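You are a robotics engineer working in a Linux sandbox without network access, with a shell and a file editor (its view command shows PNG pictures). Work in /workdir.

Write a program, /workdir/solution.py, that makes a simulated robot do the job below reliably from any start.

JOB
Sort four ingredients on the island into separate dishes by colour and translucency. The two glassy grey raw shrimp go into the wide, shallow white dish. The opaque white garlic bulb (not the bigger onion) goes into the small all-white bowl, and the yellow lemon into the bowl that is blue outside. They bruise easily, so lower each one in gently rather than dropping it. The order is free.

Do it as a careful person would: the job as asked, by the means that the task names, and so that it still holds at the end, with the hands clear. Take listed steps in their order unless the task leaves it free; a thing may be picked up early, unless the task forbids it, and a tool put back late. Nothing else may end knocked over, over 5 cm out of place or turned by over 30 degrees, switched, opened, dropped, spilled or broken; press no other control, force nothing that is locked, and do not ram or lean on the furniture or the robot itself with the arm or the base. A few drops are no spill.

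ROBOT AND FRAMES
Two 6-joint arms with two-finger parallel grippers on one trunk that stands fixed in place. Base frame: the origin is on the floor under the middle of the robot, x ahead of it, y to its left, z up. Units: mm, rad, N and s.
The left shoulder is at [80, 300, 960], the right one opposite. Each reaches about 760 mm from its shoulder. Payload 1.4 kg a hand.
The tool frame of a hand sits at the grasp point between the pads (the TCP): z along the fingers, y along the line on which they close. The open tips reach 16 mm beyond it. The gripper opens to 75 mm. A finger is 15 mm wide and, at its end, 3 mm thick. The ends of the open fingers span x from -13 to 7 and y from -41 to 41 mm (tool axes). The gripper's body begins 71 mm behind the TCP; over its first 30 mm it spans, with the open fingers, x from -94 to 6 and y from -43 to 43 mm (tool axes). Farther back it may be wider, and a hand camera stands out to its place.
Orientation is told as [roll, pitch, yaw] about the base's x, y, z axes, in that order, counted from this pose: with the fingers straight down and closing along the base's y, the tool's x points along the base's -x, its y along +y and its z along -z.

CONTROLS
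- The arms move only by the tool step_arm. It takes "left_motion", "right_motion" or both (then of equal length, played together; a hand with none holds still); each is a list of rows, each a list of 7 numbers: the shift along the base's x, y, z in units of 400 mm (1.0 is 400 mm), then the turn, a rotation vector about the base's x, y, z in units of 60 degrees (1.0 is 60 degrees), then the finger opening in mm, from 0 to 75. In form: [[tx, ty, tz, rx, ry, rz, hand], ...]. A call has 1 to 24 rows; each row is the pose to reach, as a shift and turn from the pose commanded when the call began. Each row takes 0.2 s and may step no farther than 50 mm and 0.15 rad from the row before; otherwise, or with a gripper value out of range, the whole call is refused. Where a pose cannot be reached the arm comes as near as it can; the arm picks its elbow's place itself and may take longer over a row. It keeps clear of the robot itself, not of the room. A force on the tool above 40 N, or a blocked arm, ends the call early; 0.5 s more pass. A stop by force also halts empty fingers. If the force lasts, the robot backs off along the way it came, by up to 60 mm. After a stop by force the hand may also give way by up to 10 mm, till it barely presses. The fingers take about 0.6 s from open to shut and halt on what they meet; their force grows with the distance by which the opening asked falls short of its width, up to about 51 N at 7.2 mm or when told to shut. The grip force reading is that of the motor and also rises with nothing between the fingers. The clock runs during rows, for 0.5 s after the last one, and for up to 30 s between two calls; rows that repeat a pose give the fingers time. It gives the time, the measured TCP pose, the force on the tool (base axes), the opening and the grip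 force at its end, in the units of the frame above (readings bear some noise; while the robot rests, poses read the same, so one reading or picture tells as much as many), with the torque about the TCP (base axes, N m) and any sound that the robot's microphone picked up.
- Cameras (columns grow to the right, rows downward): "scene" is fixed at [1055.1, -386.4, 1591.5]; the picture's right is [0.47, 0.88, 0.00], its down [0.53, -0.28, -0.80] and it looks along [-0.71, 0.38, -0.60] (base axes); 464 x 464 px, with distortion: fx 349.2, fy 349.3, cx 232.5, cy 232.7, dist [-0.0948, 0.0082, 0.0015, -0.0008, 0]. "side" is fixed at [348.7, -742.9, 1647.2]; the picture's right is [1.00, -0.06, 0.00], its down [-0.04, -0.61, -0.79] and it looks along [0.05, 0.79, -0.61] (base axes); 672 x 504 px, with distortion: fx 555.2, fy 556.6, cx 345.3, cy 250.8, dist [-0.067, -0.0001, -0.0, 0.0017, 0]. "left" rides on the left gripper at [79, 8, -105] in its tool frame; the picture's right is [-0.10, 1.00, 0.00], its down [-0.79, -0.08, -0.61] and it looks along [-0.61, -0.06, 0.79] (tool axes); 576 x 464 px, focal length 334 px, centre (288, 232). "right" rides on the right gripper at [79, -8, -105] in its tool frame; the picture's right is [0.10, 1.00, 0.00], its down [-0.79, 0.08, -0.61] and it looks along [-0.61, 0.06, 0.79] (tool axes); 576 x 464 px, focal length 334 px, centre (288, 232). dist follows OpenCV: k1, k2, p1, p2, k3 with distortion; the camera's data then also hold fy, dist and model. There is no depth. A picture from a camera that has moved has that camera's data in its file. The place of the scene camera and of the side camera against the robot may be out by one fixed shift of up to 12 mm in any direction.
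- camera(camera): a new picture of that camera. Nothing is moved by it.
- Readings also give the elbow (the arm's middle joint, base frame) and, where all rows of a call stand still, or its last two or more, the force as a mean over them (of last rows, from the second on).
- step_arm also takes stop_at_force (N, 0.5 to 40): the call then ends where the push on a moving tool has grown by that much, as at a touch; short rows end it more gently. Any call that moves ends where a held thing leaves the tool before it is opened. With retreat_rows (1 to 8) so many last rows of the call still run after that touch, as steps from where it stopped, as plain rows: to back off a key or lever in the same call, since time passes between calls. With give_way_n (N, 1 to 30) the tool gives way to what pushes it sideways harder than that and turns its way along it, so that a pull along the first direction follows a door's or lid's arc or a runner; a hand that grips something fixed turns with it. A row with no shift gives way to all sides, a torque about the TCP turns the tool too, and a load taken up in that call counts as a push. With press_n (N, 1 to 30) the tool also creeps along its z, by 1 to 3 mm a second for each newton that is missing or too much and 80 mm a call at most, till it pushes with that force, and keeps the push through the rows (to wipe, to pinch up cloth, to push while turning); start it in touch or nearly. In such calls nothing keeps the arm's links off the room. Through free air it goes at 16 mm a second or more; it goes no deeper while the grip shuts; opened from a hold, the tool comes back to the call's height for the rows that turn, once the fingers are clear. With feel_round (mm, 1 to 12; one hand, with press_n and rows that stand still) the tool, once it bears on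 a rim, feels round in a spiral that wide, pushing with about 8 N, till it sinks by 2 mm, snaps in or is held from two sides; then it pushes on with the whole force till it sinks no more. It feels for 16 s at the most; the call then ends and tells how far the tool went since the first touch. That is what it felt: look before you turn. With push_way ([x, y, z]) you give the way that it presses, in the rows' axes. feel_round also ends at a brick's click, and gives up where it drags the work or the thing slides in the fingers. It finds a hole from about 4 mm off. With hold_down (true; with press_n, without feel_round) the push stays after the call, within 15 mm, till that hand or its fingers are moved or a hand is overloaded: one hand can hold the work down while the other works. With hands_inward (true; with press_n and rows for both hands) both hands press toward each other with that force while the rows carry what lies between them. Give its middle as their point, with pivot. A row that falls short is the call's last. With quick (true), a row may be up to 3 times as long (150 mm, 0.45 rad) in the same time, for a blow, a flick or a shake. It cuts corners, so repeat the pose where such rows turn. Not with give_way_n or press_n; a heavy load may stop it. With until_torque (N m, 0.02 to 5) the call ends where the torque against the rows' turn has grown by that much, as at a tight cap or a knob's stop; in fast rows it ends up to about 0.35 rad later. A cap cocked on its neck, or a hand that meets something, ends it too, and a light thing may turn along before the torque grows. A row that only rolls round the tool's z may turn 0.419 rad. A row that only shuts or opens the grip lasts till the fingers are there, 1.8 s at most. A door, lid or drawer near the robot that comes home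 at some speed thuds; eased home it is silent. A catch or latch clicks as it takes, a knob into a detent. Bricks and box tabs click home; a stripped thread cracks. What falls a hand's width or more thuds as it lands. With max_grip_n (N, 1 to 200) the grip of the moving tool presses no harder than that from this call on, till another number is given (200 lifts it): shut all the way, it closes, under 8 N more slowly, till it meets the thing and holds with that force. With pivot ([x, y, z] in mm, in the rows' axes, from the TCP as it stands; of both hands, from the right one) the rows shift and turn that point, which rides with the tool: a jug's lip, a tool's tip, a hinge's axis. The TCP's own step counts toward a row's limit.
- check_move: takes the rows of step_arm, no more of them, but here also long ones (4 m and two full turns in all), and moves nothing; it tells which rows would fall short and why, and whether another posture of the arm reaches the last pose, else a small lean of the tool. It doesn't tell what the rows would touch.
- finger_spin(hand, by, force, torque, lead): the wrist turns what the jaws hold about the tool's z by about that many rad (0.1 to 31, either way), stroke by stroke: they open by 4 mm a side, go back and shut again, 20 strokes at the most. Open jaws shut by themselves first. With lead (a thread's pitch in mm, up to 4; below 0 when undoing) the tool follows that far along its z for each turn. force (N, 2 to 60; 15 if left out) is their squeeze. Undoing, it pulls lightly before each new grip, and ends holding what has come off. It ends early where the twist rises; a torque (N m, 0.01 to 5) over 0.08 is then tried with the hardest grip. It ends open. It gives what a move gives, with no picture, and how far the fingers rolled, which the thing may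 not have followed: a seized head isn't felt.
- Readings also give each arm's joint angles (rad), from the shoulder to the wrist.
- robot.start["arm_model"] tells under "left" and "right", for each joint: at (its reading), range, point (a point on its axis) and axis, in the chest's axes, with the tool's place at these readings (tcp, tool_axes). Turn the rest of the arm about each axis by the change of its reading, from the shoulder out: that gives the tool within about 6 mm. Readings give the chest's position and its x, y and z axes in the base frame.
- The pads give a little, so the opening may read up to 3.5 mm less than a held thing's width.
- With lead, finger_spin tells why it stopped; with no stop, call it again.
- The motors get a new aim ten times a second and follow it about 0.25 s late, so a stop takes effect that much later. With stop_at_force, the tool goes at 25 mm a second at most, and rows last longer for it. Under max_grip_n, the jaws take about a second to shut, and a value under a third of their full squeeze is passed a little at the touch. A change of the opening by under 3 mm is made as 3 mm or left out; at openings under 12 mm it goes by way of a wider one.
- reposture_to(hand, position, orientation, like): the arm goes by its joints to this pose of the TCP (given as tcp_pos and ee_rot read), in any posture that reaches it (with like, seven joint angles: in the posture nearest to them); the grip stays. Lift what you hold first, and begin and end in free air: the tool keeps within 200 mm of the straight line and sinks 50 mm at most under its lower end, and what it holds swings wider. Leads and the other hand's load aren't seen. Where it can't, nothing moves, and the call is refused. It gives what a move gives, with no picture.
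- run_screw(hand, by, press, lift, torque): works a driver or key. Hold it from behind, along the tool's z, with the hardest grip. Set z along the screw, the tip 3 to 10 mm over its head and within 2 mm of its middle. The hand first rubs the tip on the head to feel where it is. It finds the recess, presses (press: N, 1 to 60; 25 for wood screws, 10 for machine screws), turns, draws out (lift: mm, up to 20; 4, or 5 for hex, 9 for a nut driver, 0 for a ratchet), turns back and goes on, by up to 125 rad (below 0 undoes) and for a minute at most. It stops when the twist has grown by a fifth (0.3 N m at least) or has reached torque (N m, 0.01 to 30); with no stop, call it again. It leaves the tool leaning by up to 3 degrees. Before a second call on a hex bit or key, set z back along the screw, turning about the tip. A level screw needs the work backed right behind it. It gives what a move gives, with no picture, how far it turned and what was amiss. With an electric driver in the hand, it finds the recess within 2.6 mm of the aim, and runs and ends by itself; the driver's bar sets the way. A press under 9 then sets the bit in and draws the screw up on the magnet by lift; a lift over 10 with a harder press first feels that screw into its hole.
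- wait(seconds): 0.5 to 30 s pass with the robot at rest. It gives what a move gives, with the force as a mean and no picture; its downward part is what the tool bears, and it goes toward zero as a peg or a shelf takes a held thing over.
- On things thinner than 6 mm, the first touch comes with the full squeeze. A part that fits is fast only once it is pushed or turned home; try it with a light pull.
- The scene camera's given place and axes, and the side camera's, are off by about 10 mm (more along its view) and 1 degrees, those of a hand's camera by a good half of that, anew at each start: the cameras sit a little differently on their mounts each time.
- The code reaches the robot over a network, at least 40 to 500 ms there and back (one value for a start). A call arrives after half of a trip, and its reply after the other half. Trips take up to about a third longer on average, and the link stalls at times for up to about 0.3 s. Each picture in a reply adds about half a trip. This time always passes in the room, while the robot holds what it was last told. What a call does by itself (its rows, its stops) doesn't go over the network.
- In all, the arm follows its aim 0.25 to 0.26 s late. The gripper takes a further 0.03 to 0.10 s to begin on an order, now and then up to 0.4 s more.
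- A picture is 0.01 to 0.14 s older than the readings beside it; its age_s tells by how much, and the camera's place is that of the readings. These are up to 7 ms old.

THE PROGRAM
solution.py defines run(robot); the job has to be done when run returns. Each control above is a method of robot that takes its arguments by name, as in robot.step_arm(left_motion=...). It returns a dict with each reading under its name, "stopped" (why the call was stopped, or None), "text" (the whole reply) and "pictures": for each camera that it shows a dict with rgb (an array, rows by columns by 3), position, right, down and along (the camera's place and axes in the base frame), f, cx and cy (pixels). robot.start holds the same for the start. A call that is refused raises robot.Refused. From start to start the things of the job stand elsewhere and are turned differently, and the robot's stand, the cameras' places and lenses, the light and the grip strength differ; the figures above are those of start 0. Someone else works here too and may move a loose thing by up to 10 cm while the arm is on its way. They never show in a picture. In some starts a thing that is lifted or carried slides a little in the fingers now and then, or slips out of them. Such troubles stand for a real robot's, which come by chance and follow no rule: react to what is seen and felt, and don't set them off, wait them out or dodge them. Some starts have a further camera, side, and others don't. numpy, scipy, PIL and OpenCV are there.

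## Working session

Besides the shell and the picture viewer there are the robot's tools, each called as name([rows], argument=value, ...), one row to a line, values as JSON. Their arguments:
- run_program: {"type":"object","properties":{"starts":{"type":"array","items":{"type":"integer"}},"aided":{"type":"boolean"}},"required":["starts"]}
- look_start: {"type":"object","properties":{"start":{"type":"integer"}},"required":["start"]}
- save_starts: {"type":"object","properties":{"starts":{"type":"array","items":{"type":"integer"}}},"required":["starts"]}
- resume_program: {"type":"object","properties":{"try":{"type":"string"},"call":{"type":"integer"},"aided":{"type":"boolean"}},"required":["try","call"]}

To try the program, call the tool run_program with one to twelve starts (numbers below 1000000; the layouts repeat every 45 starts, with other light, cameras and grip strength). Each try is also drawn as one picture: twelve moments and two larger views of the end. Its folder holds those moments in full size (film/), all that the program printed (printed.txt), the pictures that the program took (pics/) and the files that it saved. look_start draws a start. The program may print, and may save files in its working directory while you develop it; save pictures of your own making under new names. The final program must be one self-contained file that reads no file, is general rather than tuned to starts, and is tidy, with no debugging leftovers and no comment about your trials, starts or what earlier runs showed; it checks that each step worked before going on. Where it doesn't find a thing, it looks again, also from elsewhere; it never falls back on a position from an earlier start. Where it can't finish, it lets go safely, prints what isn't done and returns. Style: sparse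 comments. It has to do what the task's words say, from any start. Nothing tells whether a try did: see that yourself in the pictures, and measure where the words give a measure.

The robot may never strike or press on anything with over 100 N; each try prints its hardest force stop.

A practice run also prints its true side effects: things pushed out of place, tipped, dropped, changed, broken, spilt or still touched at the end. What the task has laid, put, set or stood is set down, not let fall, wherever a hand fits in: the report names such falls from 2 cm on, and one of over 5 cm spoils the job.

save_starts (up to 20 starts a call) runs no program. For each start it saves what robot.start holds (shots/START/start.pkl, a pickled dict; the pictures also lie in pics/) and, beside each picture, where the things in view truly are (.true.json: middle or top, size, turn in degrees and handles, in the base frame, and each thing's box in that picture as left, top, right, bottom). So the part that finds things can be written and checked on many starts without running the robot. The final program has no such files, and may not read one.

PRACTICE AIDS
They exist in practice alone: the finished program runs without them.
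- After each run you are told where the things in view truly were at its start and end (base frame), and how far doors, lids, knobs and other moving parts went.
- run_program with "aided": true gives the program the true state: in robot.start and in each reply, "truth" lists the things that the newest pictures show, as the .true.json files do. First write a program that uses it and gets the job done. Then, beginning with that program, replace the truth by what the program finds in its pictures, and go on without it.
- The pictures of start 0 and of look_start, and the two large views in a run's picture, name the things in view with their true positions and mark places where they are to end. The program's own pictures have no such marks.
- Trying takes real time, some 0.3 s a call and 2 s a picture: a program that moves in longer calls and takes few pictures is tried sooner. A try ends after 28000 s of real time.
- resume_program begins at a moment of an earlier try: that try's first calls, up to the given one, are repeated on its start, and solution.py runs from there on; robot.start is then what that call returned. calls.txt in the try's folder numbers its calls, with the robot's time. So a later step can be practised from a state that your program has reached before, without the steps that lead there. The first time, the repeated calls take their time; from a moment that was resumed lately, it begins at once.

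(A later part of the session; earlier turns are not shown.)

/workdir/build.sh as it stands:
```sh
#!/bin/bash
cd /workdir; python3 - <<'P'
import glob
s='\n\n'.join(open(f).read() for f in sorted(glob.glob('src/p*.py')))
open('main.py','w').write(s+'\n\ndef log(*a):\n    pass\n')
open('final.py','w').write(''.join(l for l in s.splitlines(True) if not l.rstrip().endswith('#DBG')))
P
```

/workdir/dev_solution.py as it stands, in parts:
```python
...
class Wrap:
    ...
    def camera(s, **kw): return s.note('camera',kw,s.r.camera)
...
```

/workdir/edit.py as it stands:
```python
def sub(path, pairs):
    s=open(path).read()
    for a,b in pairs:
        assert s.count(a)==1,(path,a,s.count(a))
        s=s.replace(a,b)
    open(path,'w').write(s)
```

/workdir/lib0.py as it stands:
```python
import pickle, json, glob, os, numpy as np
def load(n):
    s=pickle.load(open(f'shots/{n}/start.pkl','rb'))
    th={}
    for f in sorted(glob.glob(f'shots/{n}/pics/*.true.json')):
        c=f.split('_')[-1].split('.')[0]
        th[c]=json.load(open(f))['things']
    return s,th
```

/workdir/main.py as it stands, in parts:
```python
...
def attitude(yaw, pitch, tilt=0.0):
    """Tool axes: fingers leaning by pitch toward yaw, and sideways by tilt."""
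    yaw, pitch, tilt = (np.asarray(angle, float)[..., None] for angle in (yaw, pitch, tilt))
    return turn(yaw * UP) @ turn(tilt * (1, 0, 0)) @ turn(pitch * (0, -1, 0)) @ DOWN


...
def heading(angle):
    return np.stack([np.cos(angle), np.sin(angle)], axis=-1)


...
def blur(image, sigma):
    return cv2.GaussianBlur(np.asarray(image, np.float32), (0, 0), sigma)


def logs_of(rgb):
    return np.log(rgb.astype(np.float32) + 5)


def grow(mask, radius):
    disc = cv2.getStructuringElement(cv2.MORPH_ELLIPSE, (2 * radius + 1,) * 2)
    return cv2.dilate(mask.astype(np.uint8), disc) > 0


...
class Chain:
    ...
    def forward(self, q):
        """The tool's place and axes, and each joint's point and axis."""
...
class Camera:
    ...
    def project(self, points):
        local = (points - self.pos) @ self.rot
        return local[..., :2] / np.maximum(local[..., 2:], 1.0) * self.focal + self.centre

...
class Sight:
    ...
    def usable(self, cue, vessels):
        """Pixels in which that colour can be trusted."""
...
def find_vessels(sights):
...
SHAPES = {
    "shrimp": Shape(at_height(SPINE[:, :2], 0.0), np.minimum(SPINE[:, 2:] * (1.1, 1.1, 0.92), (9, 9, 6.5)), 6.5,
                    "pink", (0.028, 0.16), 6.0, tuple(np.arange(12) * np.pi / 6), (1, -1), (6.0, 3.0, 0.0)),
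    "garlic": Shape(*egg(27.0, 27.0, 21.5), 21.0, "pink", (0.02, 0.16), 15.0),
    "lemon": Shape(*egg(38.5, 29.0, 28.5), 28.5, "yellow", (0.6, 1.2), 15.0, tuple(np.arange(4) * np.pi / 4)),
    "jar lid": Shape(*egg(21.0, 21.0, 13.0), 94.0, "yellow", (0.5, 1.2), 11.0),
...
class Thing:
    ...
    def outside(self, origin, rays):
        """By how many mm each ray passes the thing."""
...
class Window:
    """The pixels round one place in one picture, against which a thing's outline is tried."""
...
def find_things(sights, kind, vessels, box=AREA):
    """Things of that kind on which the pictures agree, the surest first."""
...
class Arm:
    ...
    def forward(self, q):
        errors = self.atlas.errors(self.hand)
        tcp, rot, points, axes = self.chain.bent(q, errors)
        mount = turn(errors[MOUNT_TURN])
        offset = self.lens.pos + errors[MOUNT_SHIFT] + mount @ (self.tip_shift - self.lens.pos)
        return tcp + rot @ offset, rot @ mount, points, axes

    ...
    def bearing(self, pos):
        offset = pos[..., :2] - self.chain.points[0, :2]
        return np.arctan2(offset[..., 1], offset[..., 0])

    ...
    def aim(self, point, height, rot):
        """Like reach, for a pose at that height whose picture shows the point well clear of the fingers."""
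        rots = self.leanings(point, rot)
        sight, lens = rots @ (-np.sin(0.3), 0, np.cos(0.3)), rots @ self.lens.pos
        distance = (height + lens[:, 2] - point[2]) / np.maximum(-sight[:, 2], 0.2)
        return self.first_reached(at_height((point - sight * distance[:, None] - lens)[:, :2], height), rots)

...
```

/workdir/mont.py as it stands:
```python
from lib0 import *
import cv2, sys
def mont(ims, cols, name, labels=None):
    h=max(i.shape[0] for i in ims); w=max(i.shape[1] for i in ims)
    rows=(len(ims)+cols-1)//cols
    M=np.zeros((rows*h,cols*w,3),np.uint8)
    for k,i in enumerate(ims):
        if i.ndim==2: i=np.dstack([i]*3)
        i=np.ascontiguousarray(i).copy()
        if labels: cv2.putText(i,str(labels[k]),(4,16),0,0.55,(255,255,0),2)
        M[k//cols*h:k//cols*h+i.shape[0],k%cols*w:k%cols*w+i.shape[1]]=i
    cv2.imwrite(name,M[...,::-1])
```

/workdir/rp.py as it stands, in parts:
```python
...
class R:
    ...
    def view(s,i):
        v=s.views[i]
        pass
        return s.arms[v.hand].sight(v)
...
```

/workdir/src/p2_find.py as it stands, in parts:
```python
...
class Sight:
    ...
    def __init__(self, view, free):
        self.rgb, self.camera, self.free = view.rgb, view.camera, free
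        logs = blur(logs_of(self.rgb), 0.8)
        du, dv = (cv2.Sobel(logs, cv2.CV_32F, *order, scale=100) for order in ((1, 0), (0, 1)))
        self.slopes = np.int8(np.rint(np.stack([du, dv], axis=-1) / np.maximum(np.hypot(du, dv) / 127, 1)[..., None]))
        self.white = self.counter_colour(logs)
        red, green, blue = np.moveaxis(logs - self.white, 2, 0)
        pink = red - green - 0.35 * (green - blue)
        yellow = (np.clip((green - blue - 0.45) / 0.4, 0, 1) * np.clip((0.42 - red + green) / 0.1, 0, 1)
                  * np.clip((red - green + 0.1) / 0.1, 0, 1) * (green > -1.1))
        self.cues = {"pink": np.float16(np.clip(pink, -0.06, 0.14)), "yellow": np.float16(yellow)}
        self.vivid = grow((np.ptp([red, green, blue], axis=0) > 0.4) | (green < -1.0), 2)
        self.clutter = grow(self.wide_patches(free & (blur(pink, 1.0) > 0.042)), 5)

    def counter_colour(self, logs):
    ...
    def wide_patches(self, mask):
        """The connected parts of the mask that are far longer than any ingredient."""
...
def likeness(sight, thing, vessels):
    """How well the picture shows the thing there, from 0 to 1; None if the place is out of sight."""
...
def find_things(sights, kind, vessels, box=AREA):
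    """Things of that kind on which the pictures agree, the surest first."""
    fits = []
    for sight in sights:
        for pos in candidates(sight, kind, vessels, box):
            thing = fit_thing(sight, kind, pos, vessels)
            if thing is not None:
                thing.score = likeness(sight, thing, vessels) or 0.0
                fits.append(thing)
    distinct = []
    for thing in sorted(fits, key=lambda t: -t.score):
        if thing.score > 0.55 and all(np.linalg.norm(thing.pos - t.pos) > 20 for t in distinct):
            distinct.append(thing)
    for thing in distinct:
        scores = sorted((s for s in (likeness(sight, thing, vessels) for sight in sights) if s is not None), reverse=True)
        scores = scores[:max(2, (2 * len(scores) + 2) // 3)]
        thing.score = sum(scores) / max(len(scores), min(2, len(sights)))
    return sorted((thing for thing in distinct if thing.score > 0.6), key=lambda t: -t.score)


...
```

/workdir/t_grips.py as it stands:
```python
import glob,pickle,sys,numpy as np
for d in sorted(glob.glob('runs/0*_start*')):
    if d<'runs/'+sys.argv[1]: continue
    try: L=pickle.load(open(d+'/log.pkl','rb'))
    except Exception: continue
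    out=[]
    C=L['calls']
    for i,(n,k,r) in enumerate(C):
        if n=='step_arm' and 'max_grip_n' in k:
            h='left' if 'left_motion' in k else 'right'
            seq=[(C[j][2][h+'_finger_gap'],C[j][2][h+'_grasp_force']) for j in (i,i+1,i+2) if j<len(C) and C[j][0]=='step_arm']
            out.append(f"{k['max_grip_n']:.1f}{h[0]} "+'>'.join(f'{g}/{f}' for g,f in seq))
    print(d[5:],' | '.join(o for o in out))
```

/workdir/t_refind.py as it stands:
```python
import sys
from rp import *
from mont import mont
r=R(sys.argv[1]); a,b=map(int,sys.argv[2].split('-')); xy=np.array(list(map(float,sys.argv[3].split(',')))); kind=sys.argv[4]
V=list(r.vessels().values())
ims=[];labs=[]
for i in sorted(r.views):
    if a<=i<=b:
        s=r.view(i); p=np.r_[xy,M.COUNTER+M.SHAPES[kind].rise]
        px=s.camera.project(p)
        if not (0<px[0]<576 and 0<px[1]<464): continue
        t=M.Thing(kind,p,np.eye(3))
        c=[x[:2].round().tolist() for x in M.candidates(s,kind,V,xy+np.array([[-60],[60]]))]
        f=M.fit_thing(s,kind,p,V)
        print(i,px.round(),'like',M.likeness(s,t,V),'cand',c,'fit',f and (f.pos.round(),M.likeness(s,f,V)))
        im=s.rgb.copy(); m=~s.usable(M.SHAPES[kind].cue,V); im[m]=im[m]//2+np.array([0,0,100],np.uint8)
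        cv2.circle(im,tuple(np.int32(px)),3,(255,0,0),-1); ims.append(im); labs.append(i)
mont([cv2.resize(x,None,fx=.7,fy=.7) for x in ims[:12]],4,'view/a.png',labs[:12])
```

View /workdir/view/a.png

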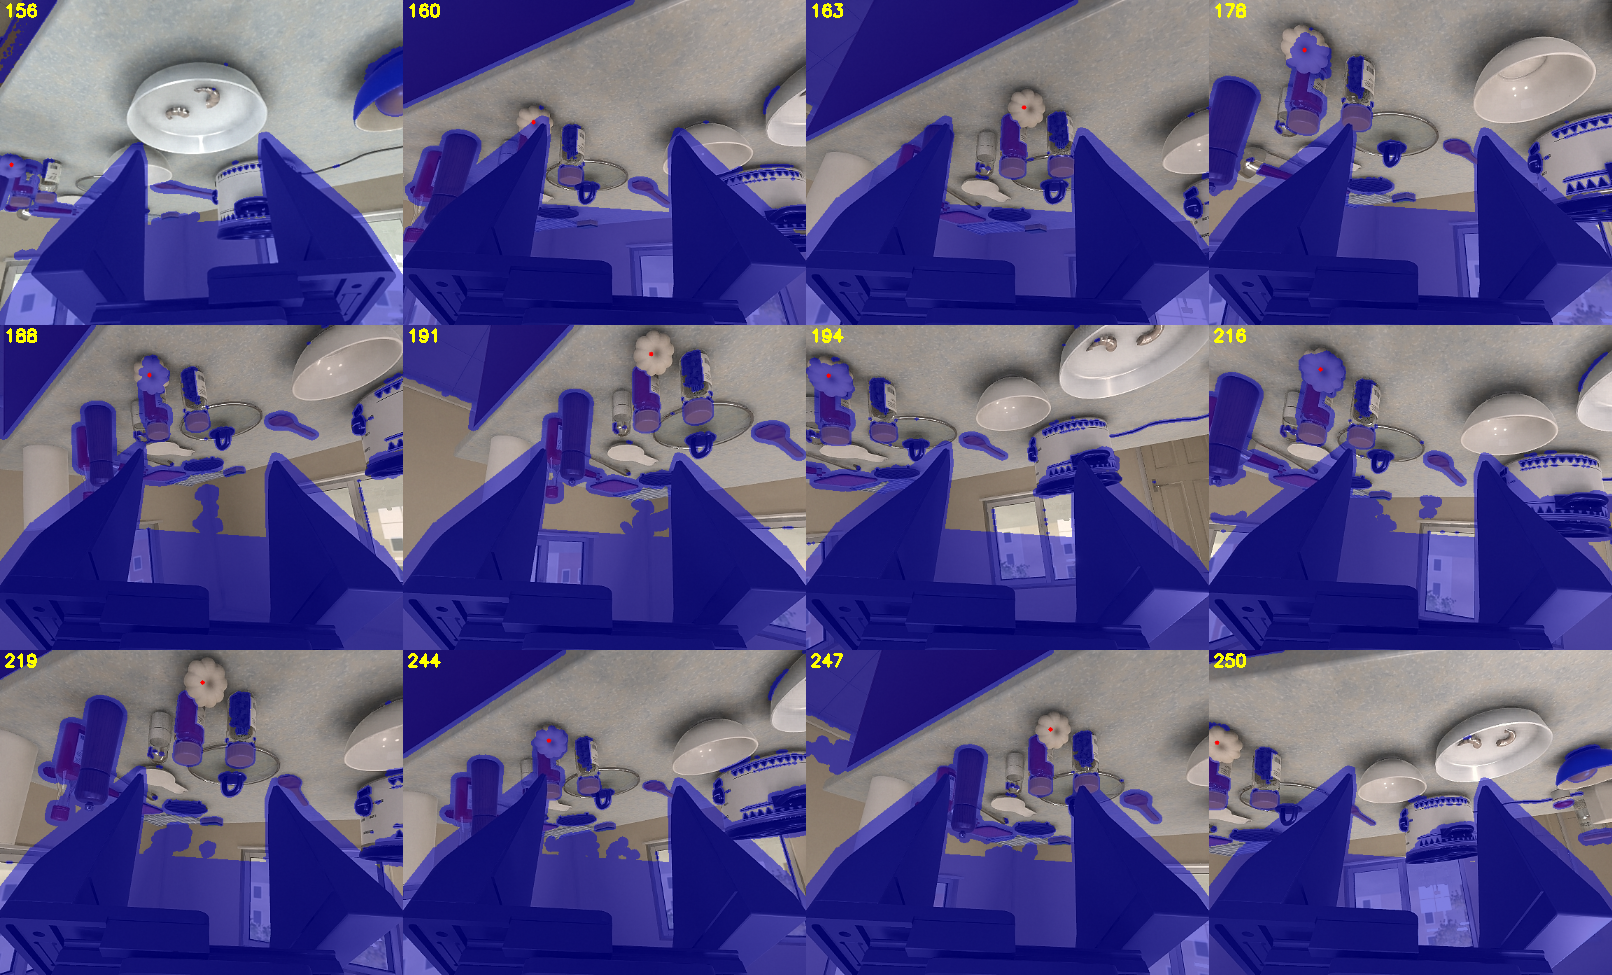

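```bash
cd /workdir && cp -r src src_v3 && python3 - <<'E'
from edit import sub
sub('src/p2_find.py',[("""        self.clutter = grow(self.wide_patches(free & (blur(pink, 1.0) > 0.042)), 5)
""","""        self.clutter = grow(self.wide_patches(free & (blur(pink, 1.0) > 0.042) & ~grow(pink > 0.35, 3)), 5)
"""),
("""        scores = sorted((s for s in (likeness(sight, thing, vessels) for sight in sights) if s is not None), reverse=True)
        scores = scores[:max(2, (2 * len(scores) + 2) // 3)]
        thing.score = sum(scores) / max(len(scores), min(2, len(sights)))
""","""        scores = sorted(s for s in (likeness(sight, thing, vessels) for sight in sights) if s is not None)
        scores = scores[-max(2, (2 * len(scores) + 2) // 3):]
        thing.score = sum(scores) / max(len(scores), min(1.3, len(sights)))
""")])
E
./build.sh; python3 t_refind.py 67 57-269 422,-511 garlic; cat t_reg.py; ls runs | wc -l; ls runs | tr '\n' ' '
```

```text
156 [ 16. 236.] like None cand [] fit None
160 [186. 174.] like None cand [[412.0, -505.0]] fit (array([ 422., -508.,  931.]), None)
163 [311. 154.] like 0.7853917119642442 cand [[428.0, -510.0]] fit (array([ 426., -509.,  931.]), np.float64(0.8367756287841082))
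178 [136.  71.] like 0.7969257894252144 cand [[425.0, -510.0]] fit (array([ 424., -511.,  931.]), np.float64(0.803534904470359))
188 [214.  71.] like 0.8344597208230401 cand [[422.0, -510.0]] fit (array([ 425., -511.,  931.]), np.float64(0.8537492321978478))
191 [354.  41.] like 0.7993082038654634 cand [[428.0, -510.0]] fit (array([ 426., -509.,  931.]), np.float64(0.8442475200133609))
194 [33. 72.] like 0.8257996325073234 cand [[420.0, -508.0]] fit (array([ 425., -511.,  931.]), np.float64(0.8406531471717154))
216 [160.  64.] like 0.8306190705371577 cand [[422.0, -510.0]] fit (array([ 425., -511.,  931.]), np.float64(0.8487975856375546))
219 [290.  46.] like 0.7972588488585395 cand [[428.0, -510.0]] fit (array([ 425., -509.,  931.]), np.float64(0.845631095039611))
244 [208. 129.] like 0.8256748046806011 cand [[425.0, -510.0]] fit (array([ 426., -511.,  931.]), np.float64(0.8520129976307315))
247 [349. 114.] like 0.7982161714848238 cand [[428.0, -510.0]] fit (array([ 427., -509.,  931.]), np.float64(0.859732287553869))
250 [ 12. 133.] like 0.7944219577433692 cand [[418.0, -512.0]] fit (array([ 428., -511.,  931.]), np.float64(0.8542582841911046))
262 [174.  60.] like 0.8142513833116662 cand [[425.0, -510.0]] fit (array([ 425., -510.,  931.]), np.float64(0.8304743223646964))
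from main import *
import pickle,glob,time,sys
def build(d):
    L=pickle.load(open(d+'/log.pkl','rb')); s=L['start']
    A=Atlas(); arms={h:Arm(s,h,A) for h in HANDS}; t=time.time()
    for p in L['pics']:
        if p['cam'] in HANDS:
            arms[p['cam']].q=p['q']; A.add(arms[p['cam']].view(p))
    t1=time.time()-t; A.relink()
    e=np.concatenate([np.linalg.norm(transfer(A.views[a].camera,A.views[b].camera,u,w)[0],axis=1) for a,b,u,w in A.links])
    print(d,'t',round(t1,1),round(time.time()-t,1),'n',len(e),'med',np.median(e).round(2),'out',np.mean(e>2).round(3),'jit',A.unknowns[38:].std().round(2))
    for h,arm in arms.items():
        V=[v for v in A.views if v.hand==h]; arm.calibrate_tips(V)
        for v in V: mask_gripper(v,*arm.pose_in(v))
        x=A.errors(h)
        print('   ',h,'tip+mount',(arm.tip_shift+x[10:13]).round(1),np.degrees(x[13:16]).round(1),'dq',np.degrees(x[:10]).round(1),'base',x[16:].round(1), np.abs([arm.pose_in(v)[0]-arm.forward(v.q)[0] for v in V]).max(0).round(1))
    truth={}
    for p in [s]+L['pics']:
        for t in p['truth']: truth[(t['name'],tuple(t['centre']))]=t
    return A,list(truth.values()),arms
if __name__=='__main__':
    for d in sorted(glob.glob('runs/006_*')):
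        A,T,arms=build(d)
        for v in A.views: v.speckles=v.cover=None
        A.arms=arms
        pickle.dump((A,T),open('cache/'+d.split('/')[1]+'.pkl','wb'))
44
004_start0 005_start0 006_start14 006_start17 006_start22 006_start3 006_start35 006_start37 006_start41 006_start5 006_start56 006_start6 007_start17 008_start17 009_start14 009_start22 009_start3 009_start37 009_start41 009_start5 010_start46 010_start47 010_start49 010_start52 010_start53 010_start54 010_start55 010_start57 010_start58 010_start60 010_start61 010_start63 011_start64 011_start65 012_start64 013_start64 014_start64 015_start66 015_start67 015_start68 015_start69 016_start65 017_start65 018_start65 
```

```bash
cd /workdir && cat > t_survey.py <<'E'
import sys,time
from rp import *
for d in sys.argv[1:]:
    try: r=R(d)
    except Exception as e: print(d,'ERR',repr(e)[:80]); continue
    S=[r.view(i) for i in sorted(r.views)[:18]]
    V=M.find_vessels(S); vs=list(V.values())
    T={}
    for tr in [r.L['start'].get('truth',[])]+[r.truth[i] for i in sorted(r.truth)[:30]]:
        for t in tr: T[(t['name'],round(t['centre'][0]/30),round(t['centre'][1]/30))]=np.array(t['centre'][:2])
    out=[]
    for k in ('lemon','garlic','shrimp','jar lid'):
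        for t in M.find_things(S,k,vs):
            near=min(T,key=lambda n:np.linalg.norm(T[n]-t.pos[:2]),default=None)
            dist=np.linalg.norm(T[near]-t.pos[:2]) if near else 999
            ok=near and dist<20 and k.split()[0] in near[0]
            out.append(f"{k[0]}{t.score:.2f}"+('' if ok else f"!({t.pos[0]:.0f},{t.pos[1]:.0f})"))
    print(d[5:],len(V),' '.join(out),flush=True)
E
(python3 t_survey.py runs/009* runs/010_start4* runs/011* runs/015* > /tmp/a.txt 2>&1 &  python3 t_survey.py runs/010_start5* runs/010_start6* > /tmp/b.txt 2>&1; wait); cat /tmp/a.txt /tmp/b.txt
```

```text
009_start14 3 l0.92 g0.92 s0.90 s0.89 s0.71!(574,394) j0.97
009_start22 3 l0.90 l0.65!(598,-620) g0.92 s0.90 s0.89 s0.70!(756,400) j0.95!(494,-484) j0.95!(464,-554)
009_start3 3 l0.92 l0.64!(535,-725) g0.93 s0.94 s0.92 s0.80!(513,343) s0.66!(496,689) j0.96!(488,-530) j0.95!(458,-601) j0.63!(307,261)
009_start37 3 l0.91 l0.64!(779,-490) g0.90 s0.93 s0.90 j0.96 j0.96
009_start41 3 l0.90 g0.92 s0.92 s0.90 s0.60!(510,-528) j0.74
009_start5 3 l0.89 g0.88 s0.88 s0.88 j0.95!(429,-234) j0.93!(400,-304)
runs/010_start46 ERR FileNotFoundError(2, 'No such file or directory')
010_start47 3 l0.91 l0.69!(604,-618) l0.65!(542,-650) g0.87 s0.89 s0.86 s0.66!(515,398) j0.95!(494,-478) j0.95!(464,-547)
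010_start49 3 l0.92 g0.92 s0.90 s0.90 j0.95!(486,-286) j0.94!(457,-356)
011_start64 3 l0.94 g0.91 s0.92 s0.87 j0.95 j0.95
011_start65 3 l0.91 l0.66!(636,-665) l0.63!(535,-792) g0.86 s0.91 s0.75 j0.96!(486,-575) j0.74!(456,-646)
015_start66 3 l0.92 l0.65!(545,-728) g0.90 s0.89 s0.87 s0.62!(516,341) j0.74!(495,-532) j0.74!(465,-602)
015_start67 3 l0.90 l0.69!(602,-618) g0.92 s0.89 s0.89 s0.67!(752,402) j0.95!(494,-481) j0.95!(464,-551)
015_start68 3 l0.90 g0.86 s0.94 s0.81 s0.68!(588,546) j0.95 j0.95
015_start69 3 l0.90 g0.92 s0.93 s0.88 s0.73!(546,331) s0.60!(711,724) j0.74
010_start52 3 l0.89 g0.89 s0.92 s0.91 s0.61!(569,445) j0.95 j0.95
010_start53 3 l0.91 g0.90 s0.94 s0.93 s0.67!(529,493) j0.95!(496,-378) j0.95!(466,-446)
010_start54 3 l0.90 g0.88 s0.92 s0.89 j0.95 j0.95
010_start55 3 l0.90 g0.92 s0.89 s0.89 j0.95 j0.95
runs/010_start57 ERR FileNotFoundError(2, 'No such file or directory')
010_start58 3 l0.91 g0.91 s0.92 s0.89 j0.96
010_start60 3 l0.91 g0.91 s0.94 s0.85 j0.95 j0.95
runs/010_start61 ERR FileNotFoundError(2, 'No such file or directory')
runs/010_start63 ERR FileNotFoundError(2, 'No such file or directory')
```

```bash
cd /workdir && cat > t_fp.py <<'E'
import sys
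from rp import *
from mont import mont
ims=[];labs=[]
for d,xy,kind in [('runs/009_start3',(513,343),'shrimp'),('runs/015_start69',(546,331),'shrimp'),('runs/009_start14',(574,394),'shrimp'),('runs/010_start47',(515,398),'shrimp'),('runs/015_start68',(588,546),'shrimp')]:
    r=R(d); S={i:r.view(i) for i in sorted(r.views)[:18]}; V=list(M.find_vessels(list(S.values())).values())
    t=min(M.find_things(list(S.values()),kind,V),key=lambda t:np.linalg.norm(t.pos[:2]-xy))
    sc={i:M.likeness(s,t,V) for i,s in S.items()}
    print(d,t.pos.round(),{i:round(float(x),2) for i,x in sc.items() if x is not None})
    for i in sorted((i for i in sc if sc[i] is not None),key=lambda i:-sc[i])[:2]:
        s=S[i]; px=np.int32(s.camera.project(t.pos))
        im=s.rgb.copy(); m=~s.usable('pink',V); im2=im.copy(); im2[m]=im[m]//2+np.array([0,0,100],np.uint8)
        for x in (im,im2):
            x=np.pad(x,((80,80),(80,80),(0,0)))[px[1]:px[1]+160,px[0]:px[0]+160]
            x=cv2.resize(x,None,fx=2,fy=2); cv2.circle(x,(160,160),3,(255,0,0),-1); ims.append(x); labs.append(d[-2:]+' '+str(i))
mont(ims,4,'view/a.png',labs)
E
python3 t_fp.py
```

```text
runs/009_start3 [513. 343. 916.] {6: 0.83, 21: 0.77}
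runs/015_start69 [546. 331. 916.] {6: 0.8, 24: 0.66, 27: 0.25}
runs/009_start14 [574. 394. 916.] {5: 0.65, 8: 0.78}
runs/010_start47 [515. 398. 916.] {6: 0.77, 18: 0.55}
runs/015_start68 [588. 546. 916.] {6: 0.77, 12: 0.6}
```

View /workdir/view/a.png

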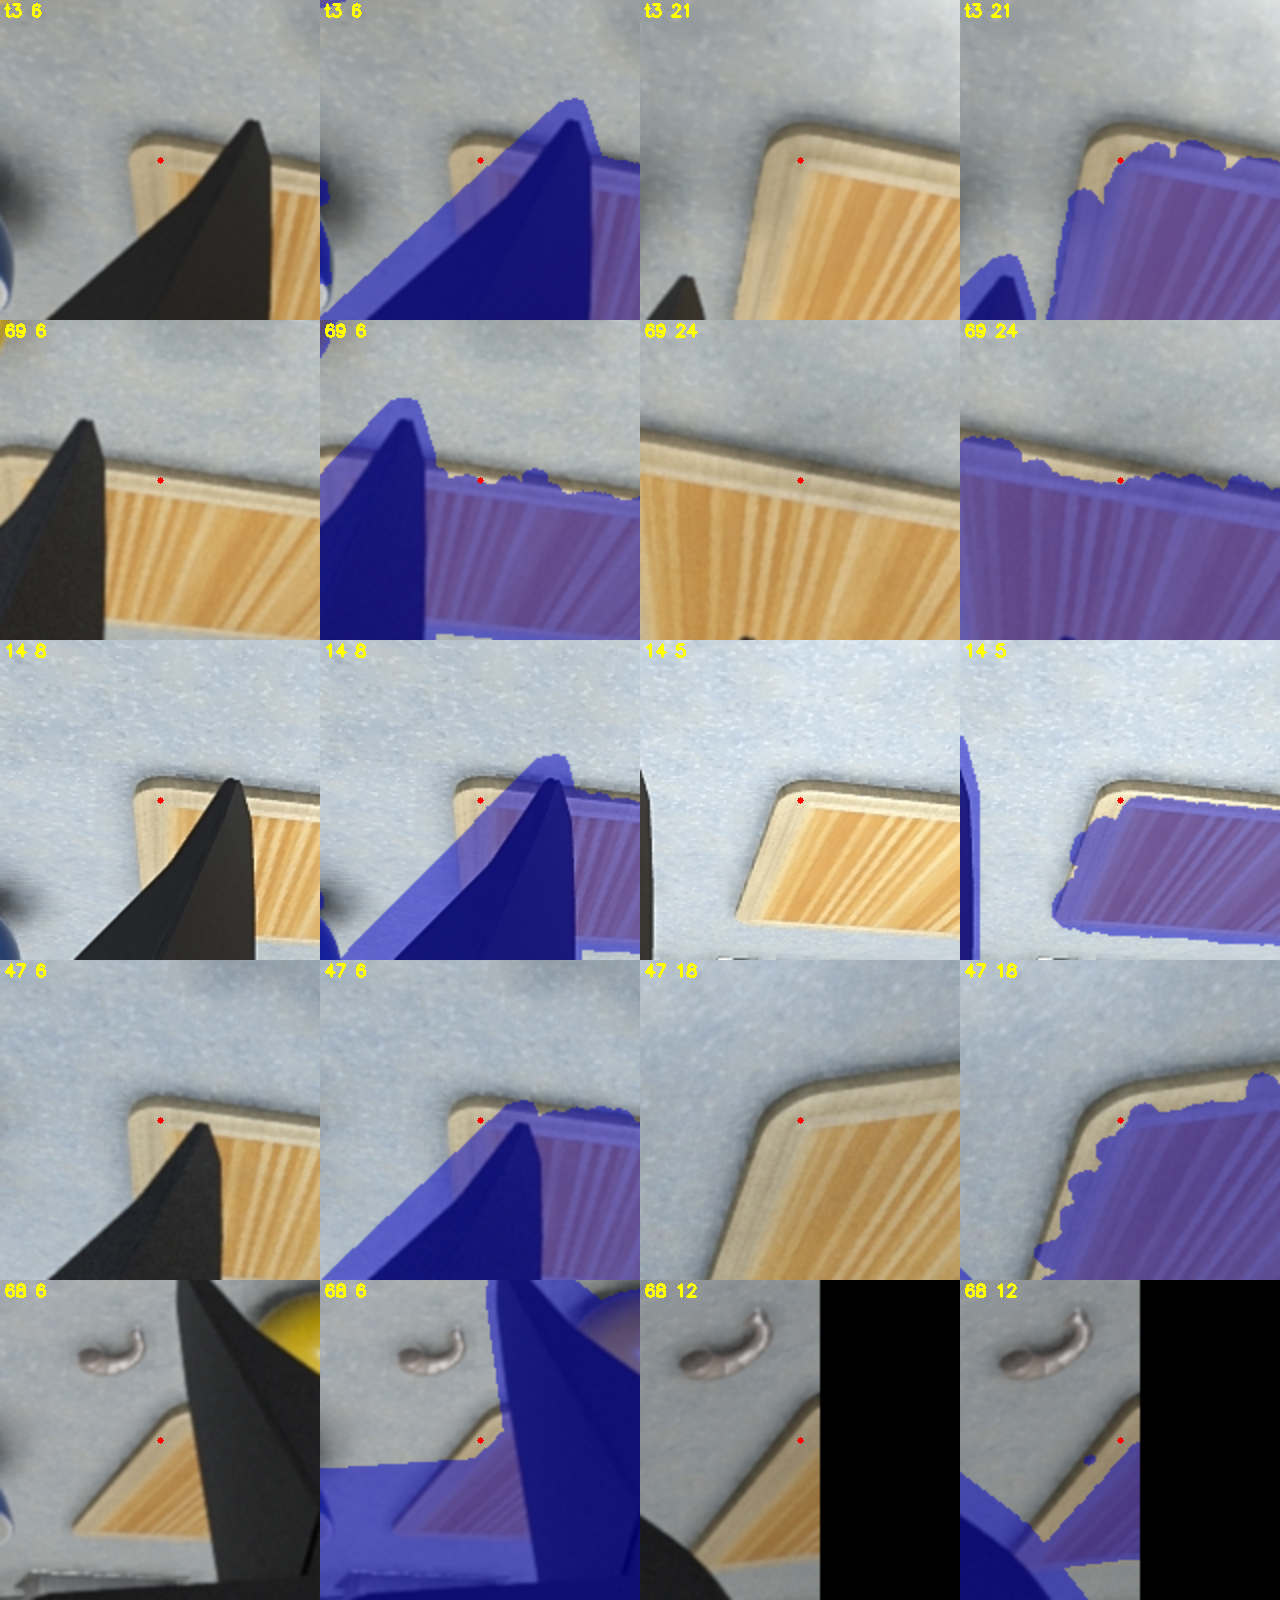

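```bash
cd /workdir && cat > t_tan.py <<'E'
import sys
from rp import *
for d in sys.argv[1:]:
    try: r=R(d)
    except Exception as e: continue
    S=[r.view(i) for i in sorted(r.views)[:18]]
    V=M.find_vessels(S); vs=list(V.values())
    for s in S:
        l=M.blur(M.logs_of(s.rgb),0.8)-s.white
        s.cues['tan']=l[...,1]-l[...,2]
    out=[]
    for k in ('shrimp','garlic'):
      for n,t in enumerate(M.find_things(S,k,vs)):
        c=[]
        for s in S:
            if (M.likeness(s,t,vs) or 0)>0.5:
                M.SHAPES[k].cue='tan'
                w=M.Window(s,k,t.pos,s.usable('pink',vs))
                M.SHAPES[k].cue='pink'
                ins=t.outside(w.origin,w.rays)<-1
                if ins.sum(): c.append(np.median(w.values[ins]))
        out.append(f"{k[0]}{n} {min(c):.2f}..{max(c):.2f}")
    print(d[5:],' | '.join(out),flush=True)
E
(python3 t_tan.py runs/009* runs/010_start4* runs/015* > /tmp/a.txt 2>&1 &  python3 t_tan.py runs/011*  runs/010_start5* runs/010_start6* > /tmp/b.txt 2>&1; wait); cat /tmp/a.txt /tmp/b.txt
```

```text
009_start14 s0 0.01..0.03 | s1 0.02..0.03 | s2 0.21..0.21 | g0 0.04..0.05
009_start22 s0 0.00..0.03 | s1 0.01..0.03 | s2 0.22..0.22 | g0 0.03..0.06
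009_start3 s0 0.03..0.04 | s1 0.02..0.04 | s2 0.19..0.20 | s3 0.22..0.22 | g0 0.04..0.04
009_start37 s0 0.03..0.05 | s1 0.02..0.04 | g0 0.03..0.04
009_start41 s0 0.03..0.03 | s1 0.00..0.02 | s2 0.06..0.06 | g0 0.03..0.03
009_start5 s0 0.03..0.04 | s1 0.02..0.04 | g0 0.03..0.05
010_start47 s0 0.02..0.03 | s1 0.03..0.03 | s2 0.20..0.21 | g0 0.03..0.05
010_start49 s0 0.03..0.04 | s1 0.03..0.04 | g0 0.03..0.03
015_start66 s0 0.03..0.04 | s1 0.01..0.04 | s2 0.21..0.21 | g0 0.03..0.04
015_start67 s0 0.02..0.04 | s1 0.02..0.03 | s2 0.22..0.22 | g0 0.04..0.05
015_start68 s0 0.04..0.05 | s1 0.03..0.04 | s2 0.22..0.22 | g0 0.04..0.04
015_start69 s0 0.02..0.04 | s1 0.00..0.03 | s2 0.17..0.18 | s3 -0.05..-0.05 | g0 0.02..0.05
011_start64 s0 0.03..0.04 | s1 0.01..0.04 | g0 0.03..0.04
011_start65 s0 0.02..0.04 | s1 0.03..0.04 | g0 0.03..0.04
010_start52 s0 0.03..0.04 | s1 0.03..0.04 | s2 0.20..0.20 | g0 0.03..0.04
010_start53 s0 0.03..0.04 | s1 0.03..0.05 | s2 0.20..0.20 | g0 0.04..0.05
010_start54 s0 0.03..0.04 | s1 0.02..0.03 | g0 0.03..0.04
010_start55 s0 0.03..0.04 | s1 0.02..0.03 | g0 0.03..0.04
010_start58 s0 0.02..0.04 | s1 0.02..0.06 | g0 0.02..0.03
010_start60 s0 0.03..0.04 | s1 0.03..0.04 | g0 0.03..0.04
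```

```bash
cd /workdir && python3 - <<'E'
from edit import sub
sub('src/p2_find.py',[("min(1.3, len(sights))","min(2, len(sights))"),
("""        self.vivid = grow((np.ptp([red, green, blue], axis=0) > 0.4) | (green < -1.0), 2)
""","""        self.vivid = grow((np.ptp([red, green, blue], axis=0) > 0.4) | (green < -1.0)
                          | (blur(green - blue, 1.5) > 0.13), 2)
""")])
E
./build.sh; (python3 t_survey.py runs/009* runs/010_start4[79] runs/011* runs/015* > /tmp/a.txt 2>&1 &  python3 t_survey.py runs/010_start5[23458] runs/010_start60 > /tmp/b.txt 2>&1; wait); cat /tmp/a.txt /tmp/b.txt | sed 's/ j.*//'
```

```text
009_start14 3 l0.92 g0.92 s0.90 s0.89
009_start22 3 l0.90 g0.92 s0.90 s0.89
009_start3 3 l0.92 g0.93 s0.94 s0.92
009_start37 3 l0.91 g0.90 s0.93 s0.90
009_start41 3 l0.90 g0.92 s0.92 s0.90 s0.60!(510,-528)
009_start5 3 l0.89 g0.88 s0.88 s0.88
010_start47 3 l0.91 g0.87 s0.89 s0.86
010_start49 3 l0.92 g0.92 s0.90 s0.90
011_start64 3 l0.94 g0.91 s0.92 s0.87
011_start65 3 l0.91 g0.86 s0.91 s0.75
015_start66 3 l0.92 g0.90 s0.89 s0.87
015_start67 3 l0.90 g0.92 s0.89 s0.89
015_start68 3 l0.90 g0.86 s0.94 s0.81
015_start69 3 l0.90 g0.92 s0.93 s0.88
010_start52 3 l0.89 g0.89 s0.92 s0.91
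010_start53 3 l0.91 g0.90 s0.94 s0.93
010_start54 3 l0.90 g0.88 s0.92 s0.89
010_start55 3 l0.90 g0.92 s0.89 s0.89
010_start58 3 l0.91 g0.91 s0.92 s0.89
010_start60 3 l0.91 g0.91 s0.94 s0.85
```

```bash
cd /workdir && grep -n "garlic" runs/015_start66/log.txt | cut -c1-160 | head -20; python3 t_grips.py 015; python3 t_grips.py 011
```

```text
24: 30  33.4 garlic [([374.0, -219.0], np.float64(0.9))]
56: 46  78.8 == garlic right [ 374. -219.  931.]
60: 49  84.2   spot garlic [([1.4, -3.0, 0.0], 0, 1, np.float64(0.91))]
65: 51  86.8   spot garlic [([0.3, -0.1, 0.0], 0, 1, np.float64(0.85))]
77: 60 108.0 NOTE left unseen garlic None
266:197 346.3 garlic [([366.0, -226.0], np.float64(0.92))]
269:197 346.3 == garlic right [ 366. -226.  931.]
271:199 352.3   spot garlic [([0.1, -0.2, 0.0], 0, 1, np.float64(0.91))]
276:202 356.2   spot garlic [([-0.3, -0.3, 0.0], 0, 1, np.float64(0.89))]
300:220 391.6   spot garlic [([7.2, -0.3, 0.0], 16, 1, np.float64(0.79))]
301:220 391.6   left garlic [ 642. -307.  939.]
015_start66 14.0l 55.0/10.0>74.9/0.2>0.0/0.0 | 12.0r 54.7/13.0>74.6/0.1>0.0/0.1 | 4.5l 18.2/6.4>18.2/6.2>18.2/6.5 | 4.5r 17.5/2.9>17.5/2.8>74.9/0.0 | 14.0l 54.2/10.1>54.2/9.7>54.2/10.1 | 4.5r 14.9/5.3>14.9/5.7>0.0/16.3 | 5.9r 8.6/29.5>5.5/6.8>5.5/6.5 | 12.0r 55.0/12.9>55.0/13.5>53.3/14.1
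015_start67 14.0l 55.1/11.8>55.1/11.0>74.8/0.0 | 12.0r 56.8/12.0>56.8/11.5>74.8/0.0 | 4.5r 16.8/5.2>16.8/5.9>74.8/0.1 | 14.0l 52.2/10.1>52.2/10.2>52.2/10.2 | 5.9r 16.5/7.4>16.5/7.5>16.5/7.4 | 5.9l 17.1/7.3>17.1/6.9>17.1/7.4 | 12.0r 54.2/14.2>54.2/13.8>54.2/12.7
015_start68 14.0l 54.4/10.7>54.4/10.6>54.4/10.8 | 12.0r 55.8/9.3>55.8/9.3>55.8/8.6 | 4.5l 0.0/0.4>15.0/0.1>15.0/0.1 | 4.5r 17.7/5.4>17.7/5.5>17.7/4.8 | 4.5l 12.9/4.9>12.9/5.1>12.9/5.5
015_start69 14.0l 54.6/11.4>54.6/11.4>54.6/10.3 | 12.0r 53.8/13.3>74.9/0.0>0.4/0.0 | 4.5r 17.6/6.1>17.6/5.7>74.9/0.0 | 4.5l 14.4/6.6>14.4/6.9>14.4/6.2 | 12.0r 55.4/10.1>55.4/10.0>74.9/0.0 | 4.5r 14.8/2.5>14.8/3.0>14.8/2.6
011_start64 14.0l 54.5/9.9>54.5/10.7>52.9/10.3 | 12.0r 54.3/12.8>54.3/12.8>54.3/12.8 | 4.5r 18.6/2.5>18.6/2.5>0.0/9.6 | 4.5l 16.2/5.0>16.2/5.1>16.2/5.4
011_start65 14.0l 54.8/10.9>54.8/11.7>54.8/11.4 | 12.0r 53.6/11.4>53.6/11.4>53.6/10.9 | 4.5l 14.4/6.7>14.4/6.3>14.8/4.6 | 4.5r 17.0/5.5>17.0/5.3>17.0/5.2
012_start64 14.0l 54.5/9.9>54.5/10.7>52.9/10.3
013_start64 14.0l 54.5/9.9>54.5/10.7>52.9/10.3 | 12.0r 54.3/12.8>54.3/12.8>54.3/12.8 | 4.5r 18.6/2.5>18.6/2.5>0.0/9.6 | 4.5l 16.4/4.7>16.4/4.0>16.4/3.9
014_start64 14.0l 54.5/9.9>54.5/10.7>52.9/10.3 | 12.0r 54.3/12.8>54.3/12.8>54.3/12.8 | 4.5r 18.6/2.5>18.6/2.5>0.0/9.6 | 4.5l 16.6/4.1>16.6/4.7>16.6/4.2
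015_start66 14.0l 55.0/10.0>74.9/0.2>0.0/0.0 | 12.0r 54.7/13.0>74.6/0.1>0.0/0.1 | 4.5l 18.2/6.4>18.2/6.2>18.2/6.5 | 4.5r 17.5/2.9>17.5/2.8>74.9/0.0 | 14.0l 54.2/10.1>54.2/9.7>54.2/10.1 | 4.5r 14.9/5.3>14.9/5.7>0.0/16.3 | 5.9r 8.6/29.5>5.5/6.8>5.5/6.5 | 12.0r 55.0/12.9>55.0/13.5>53.3/14.1
015_start67 14.0l 55.1/11.8>55.1/11.0>74.8/0.0 | 12.0r 56.8/12.0>56.8/11.5>74.8/0.0 | 4.5r 16.8/5.2>16.8/5.9>74.8/0.1 | 14.0l 52.2/10.1>52.2/10.2>52.2/10.2 | 5.9r 16.5/7.4>16.5/7.5>16.5/7.4 | 5.9l 17.1/7.3>17.1/6.9>17.1/7.4 | 12.0r 54.2/14.2>54.2/13.8>54.2/12.7
015_start68 14.0l 54.4/10.7>54.4/10.6>54.4/10.8 | 12.0r 55.8/9.3>55.8/9.3>55.8/8.6 | 4.5l 0.0/0.4>15.0/0.1>15.0/0.1 | 4.5r 17.7/5.4>17.7/5.5>17.7/4.8 | 4.5l 12.9/4.9>12.9/5.1>12.9/5.5
015_start69 14.0l 54.6/11.4>54.6/11.4>54.6/10.3 | 12.0r 53.8/13.3>74.9/0.0>0.4/0.0 | 4.5r 17.6/6.1>17.6/5.7>74.9/0.0 | 4.5l 14.4/6.6>14.4/6.9>14.4/6.2 | 12.0r 55.4/10.1>55.4/10.0>74.9/0.0 | 4.5r 14.8/2.5>14.8/3.0>14.8/2.6
```

```bash
cd /workdir && sed -n 60,80p runs/015_start66/log.txt | cut -c1-170; cat > t_face.py <<'E'
from rp import *
r=R(66); a=r.arms['right']
for p in [(330,-230),(300,-230),(300,-100),(300,-450),(360,-300),(420,-300),(280,-300),(700,-100),(760,0)]:
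    p=np.r_[p,931.]
    out=[]
    for pitch in (0.4,0.0,-0.3):
      for sw,short in M.VANTAGES:
        b=a.bearing(p); g=a.aim(p-np.r_[short*M.heading(b),0],1110,M.attitude(b+sw,pitch))
        out.append(None if g is None else a.forward(g)[0][:2].round().tolist())
    print(p[:2],str(out).replace('.0',''))
E
python3 t_face.py
```

```text
 49  84.2   spot garlic [([1.4, -3.0, 0.0], 0, 1, np.float64(0.91))]
 49  84.2   grip (array([ 372.8, -222.6,  931.4]), array([  0., -20.,  15.]), np.float64(2.0))
 50  86.8   drive r 5 [ 363.1 -223.3  985.4] miss [-1.   1.7  2.8] F [-1.0, 2.0, 1.6] gap 74.9 0.0 
 50  86.8   crept [-1.   1.7  2.8]
 51  86.8   spot shrimp [([-0.4, 0.3, 0.0], 0, 1, np.float64(0.79))]
 51  86.8   spot garlic [([0.3, -0.1, 0.0], 0, 1, np.float64(0.85))]
 51  86.8   grip (array([ 373.1, -222.8,  931.4]), array([  0., -20.,  15.]), np.float64(2.0))
 52  90.5   drive r 11 [ 373.5 -221.9  939. ] miss [0.7 1.  3.7] F [-0.4, 0.3, 2.0] gap 74.9 0.0 
 53  91.7   drive r 3 [ 373.  -222.5  933.7] miss [0.5 0.9 2.8] F [-0.8, 1.1, 0.7] gap 74.9 0.1 
 54  93.0   drive r 3 [ 372.6 -222.9  932.9] miss [0.1 0.7 3.4] F [0.1, 0.7, 1.7] gap 74.9 0.1 
 55  94.2   drive r 3 [ 372.7 -223.8  931.6] miss [-0.1 -0.2  2.9] F [-0.5, 0.8, 1.3] gap 74.9 0.0 
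 55  94.2   crept [-0.4 -1.   0.1]
 56  96.8   drive r 3 [ 373.2 -223.   930. ] miss [0.4 0.5 1.4] F [-2.3, -0.1, 0.2] gap 54.7 13.0 
 58 104.7   drive r 9 [ 363.9 -225.3  979.5] miss [-0.5 -0.2 -3.2] F [0.2, 0.7, -1.0] gap 0.0 0.1 HARNESS DROP
 58 104.7 SETBACK HARNESS DROP
 59 106.1   drive r 3 [ 364.  -225.6  979.5] miss [ 0.1 -0.3  0. ] F [-0.3, 0.4, -0.7] gap 14.9 0.0 
 60 108.0   drive r 6 [ 361.2 -226.8 1043. ] miss [ 1.2 -0.1  3. ] F [-4.4, -0.8, -4.2] gap 14.9 0.1 
 60 108.0 NOTE left unseen garlic None
 60 108.0   grip (array([387.5, 107.3, 928. ]), array([  0., -10., -37.]), np.float64(4.0))
 60 108.0 == shrimp left [385.  98. 916.]
 61 110.7   drive r 9 [ 263.  -340.5 1084.2] miss [ 3.  -0.5  4.2] F [3.2, -0.4, 4.0] gap 74.9 0.0 
[ 330. -230.] [None, None, None, None, None, [248, -234], None, None, None]
[ 300. -230.] [None, None, None, None, None, None, None, None, None]
[ 300. -100.] [None, None, None, None, None, [251, -122], None, None, [259, -153]]
[ 300. -450.] [None, None, None, None, None, [253, -402], None, None, None]
[ 360. -300.] [None, None, None, None, None, [295, -285], None, None, [280, -314]]
[ 420. -300.] [[267, -293], None, [355, -244], [261, -293], None, [368, -286], [273, -293], None, [355, -314]]
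[ 280. -300.] [None, None, None, None, None, None, None, None, None]
[ 700. -100.] [[497, -156], [490, -217], [495, -77], [510, -152], [475, -176], [540, -125], [505, -153], [466, -144], [553, -161]]
[760.   0.] [[514, -97], [529, -162], [478, -9], [532, -90], [509, -118], [545, -58], [525, -93], [494, -84], None]
```

```bash
cd /workdir && cat > t_face.py <<'E'
from rp import *
r=R(66); a=r.arms['right']
for p in [(330,-230),(300,-230),(300,-100),(300,-450),(360,-300),(420,-300),(280,-300),(700,-100),(760,0)]:
    p=np.r_[p,931.]
    out=[]
    for sw,short in M.VANTAGES:
        res=None
        for k in np.linspace(0,1,5):
            b=a.bearing(p); g=a.aim(p-np.r_[(short*(1-k)-30*k)*M.heading(b),0],1110-70*k,M.attitude(b+sw,0.4-0.5*k))
            if g is not None and a.forward(g)[0][0]>170:
                tcp,rot=a.forward(g)[:2]
                res=(float(k),tcp.round().tolist(),a.lens.project((p-tcp)@rot).round().tolist()); break
        out.append(res)
    print(p[:2],str(out).replace('.0,',',').replace('.0]',']'))
E
python3 t_face.py
```

```text
[ 330. -230.] [(0.5, [283, -235, 1075], [278, 106]), (0.5, [238, -261, 1075], [260, 129]), (0.25, [286, -206, 1092], [257, 69])]
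[ 300. -230.] [(0.5, [234, -242, 1075], [278, 106]), (0.75, [263, -233, 1057], [278, 106]), (0.25, [230, -211, 1093], [258, 74])]
[ 300. -100.] [(0.25, [217, -159, 1092], [277, 119]), (0.5, [237, -160, 1075], [259, 131]), (0.25, [249, -97, 1092], [257, 69])]
[ 300. -450.] [(0.5, [264, -419, 1075], [278, 106]), (0.5, [214, -404, 1075], [260, 129]), (0.25, [287, -401, 1092], [257, 69])]
[ 360. -300.] [(0.25, [259, -293, 1092], [277, 119]), (0.5, [273, -306, 1075], [259, 131]), (0.25, [323, -265, 1092], [257, 69])]
[ 420. -300.] [(0, [267, -293, 1110], [276, 128]), (0.25, [265, -324, 1092], [247, 142]), (0, [355, -244, 1110], [257, 73])]
[ 280. -300.] [(0.75, [263, -293, 1057], [280, 86]), (0.75, [236, -293, 1057], [278, 106]), (0.5, [256, -281, 1075], [257, 68])]
[ 700. -100.] [(0, [497, -156, 1110], [277, 122]), (0, [490, -217, 1110], [240, 144]), (0, [495, -77, 1110], [263, 90])]
[760.   0.] [(0, [514, -97, 1110], [277, 118]), (0, [529, -162, 1110], [244, 135]), (0, [478, -9, 1110], [266, 96])]
```

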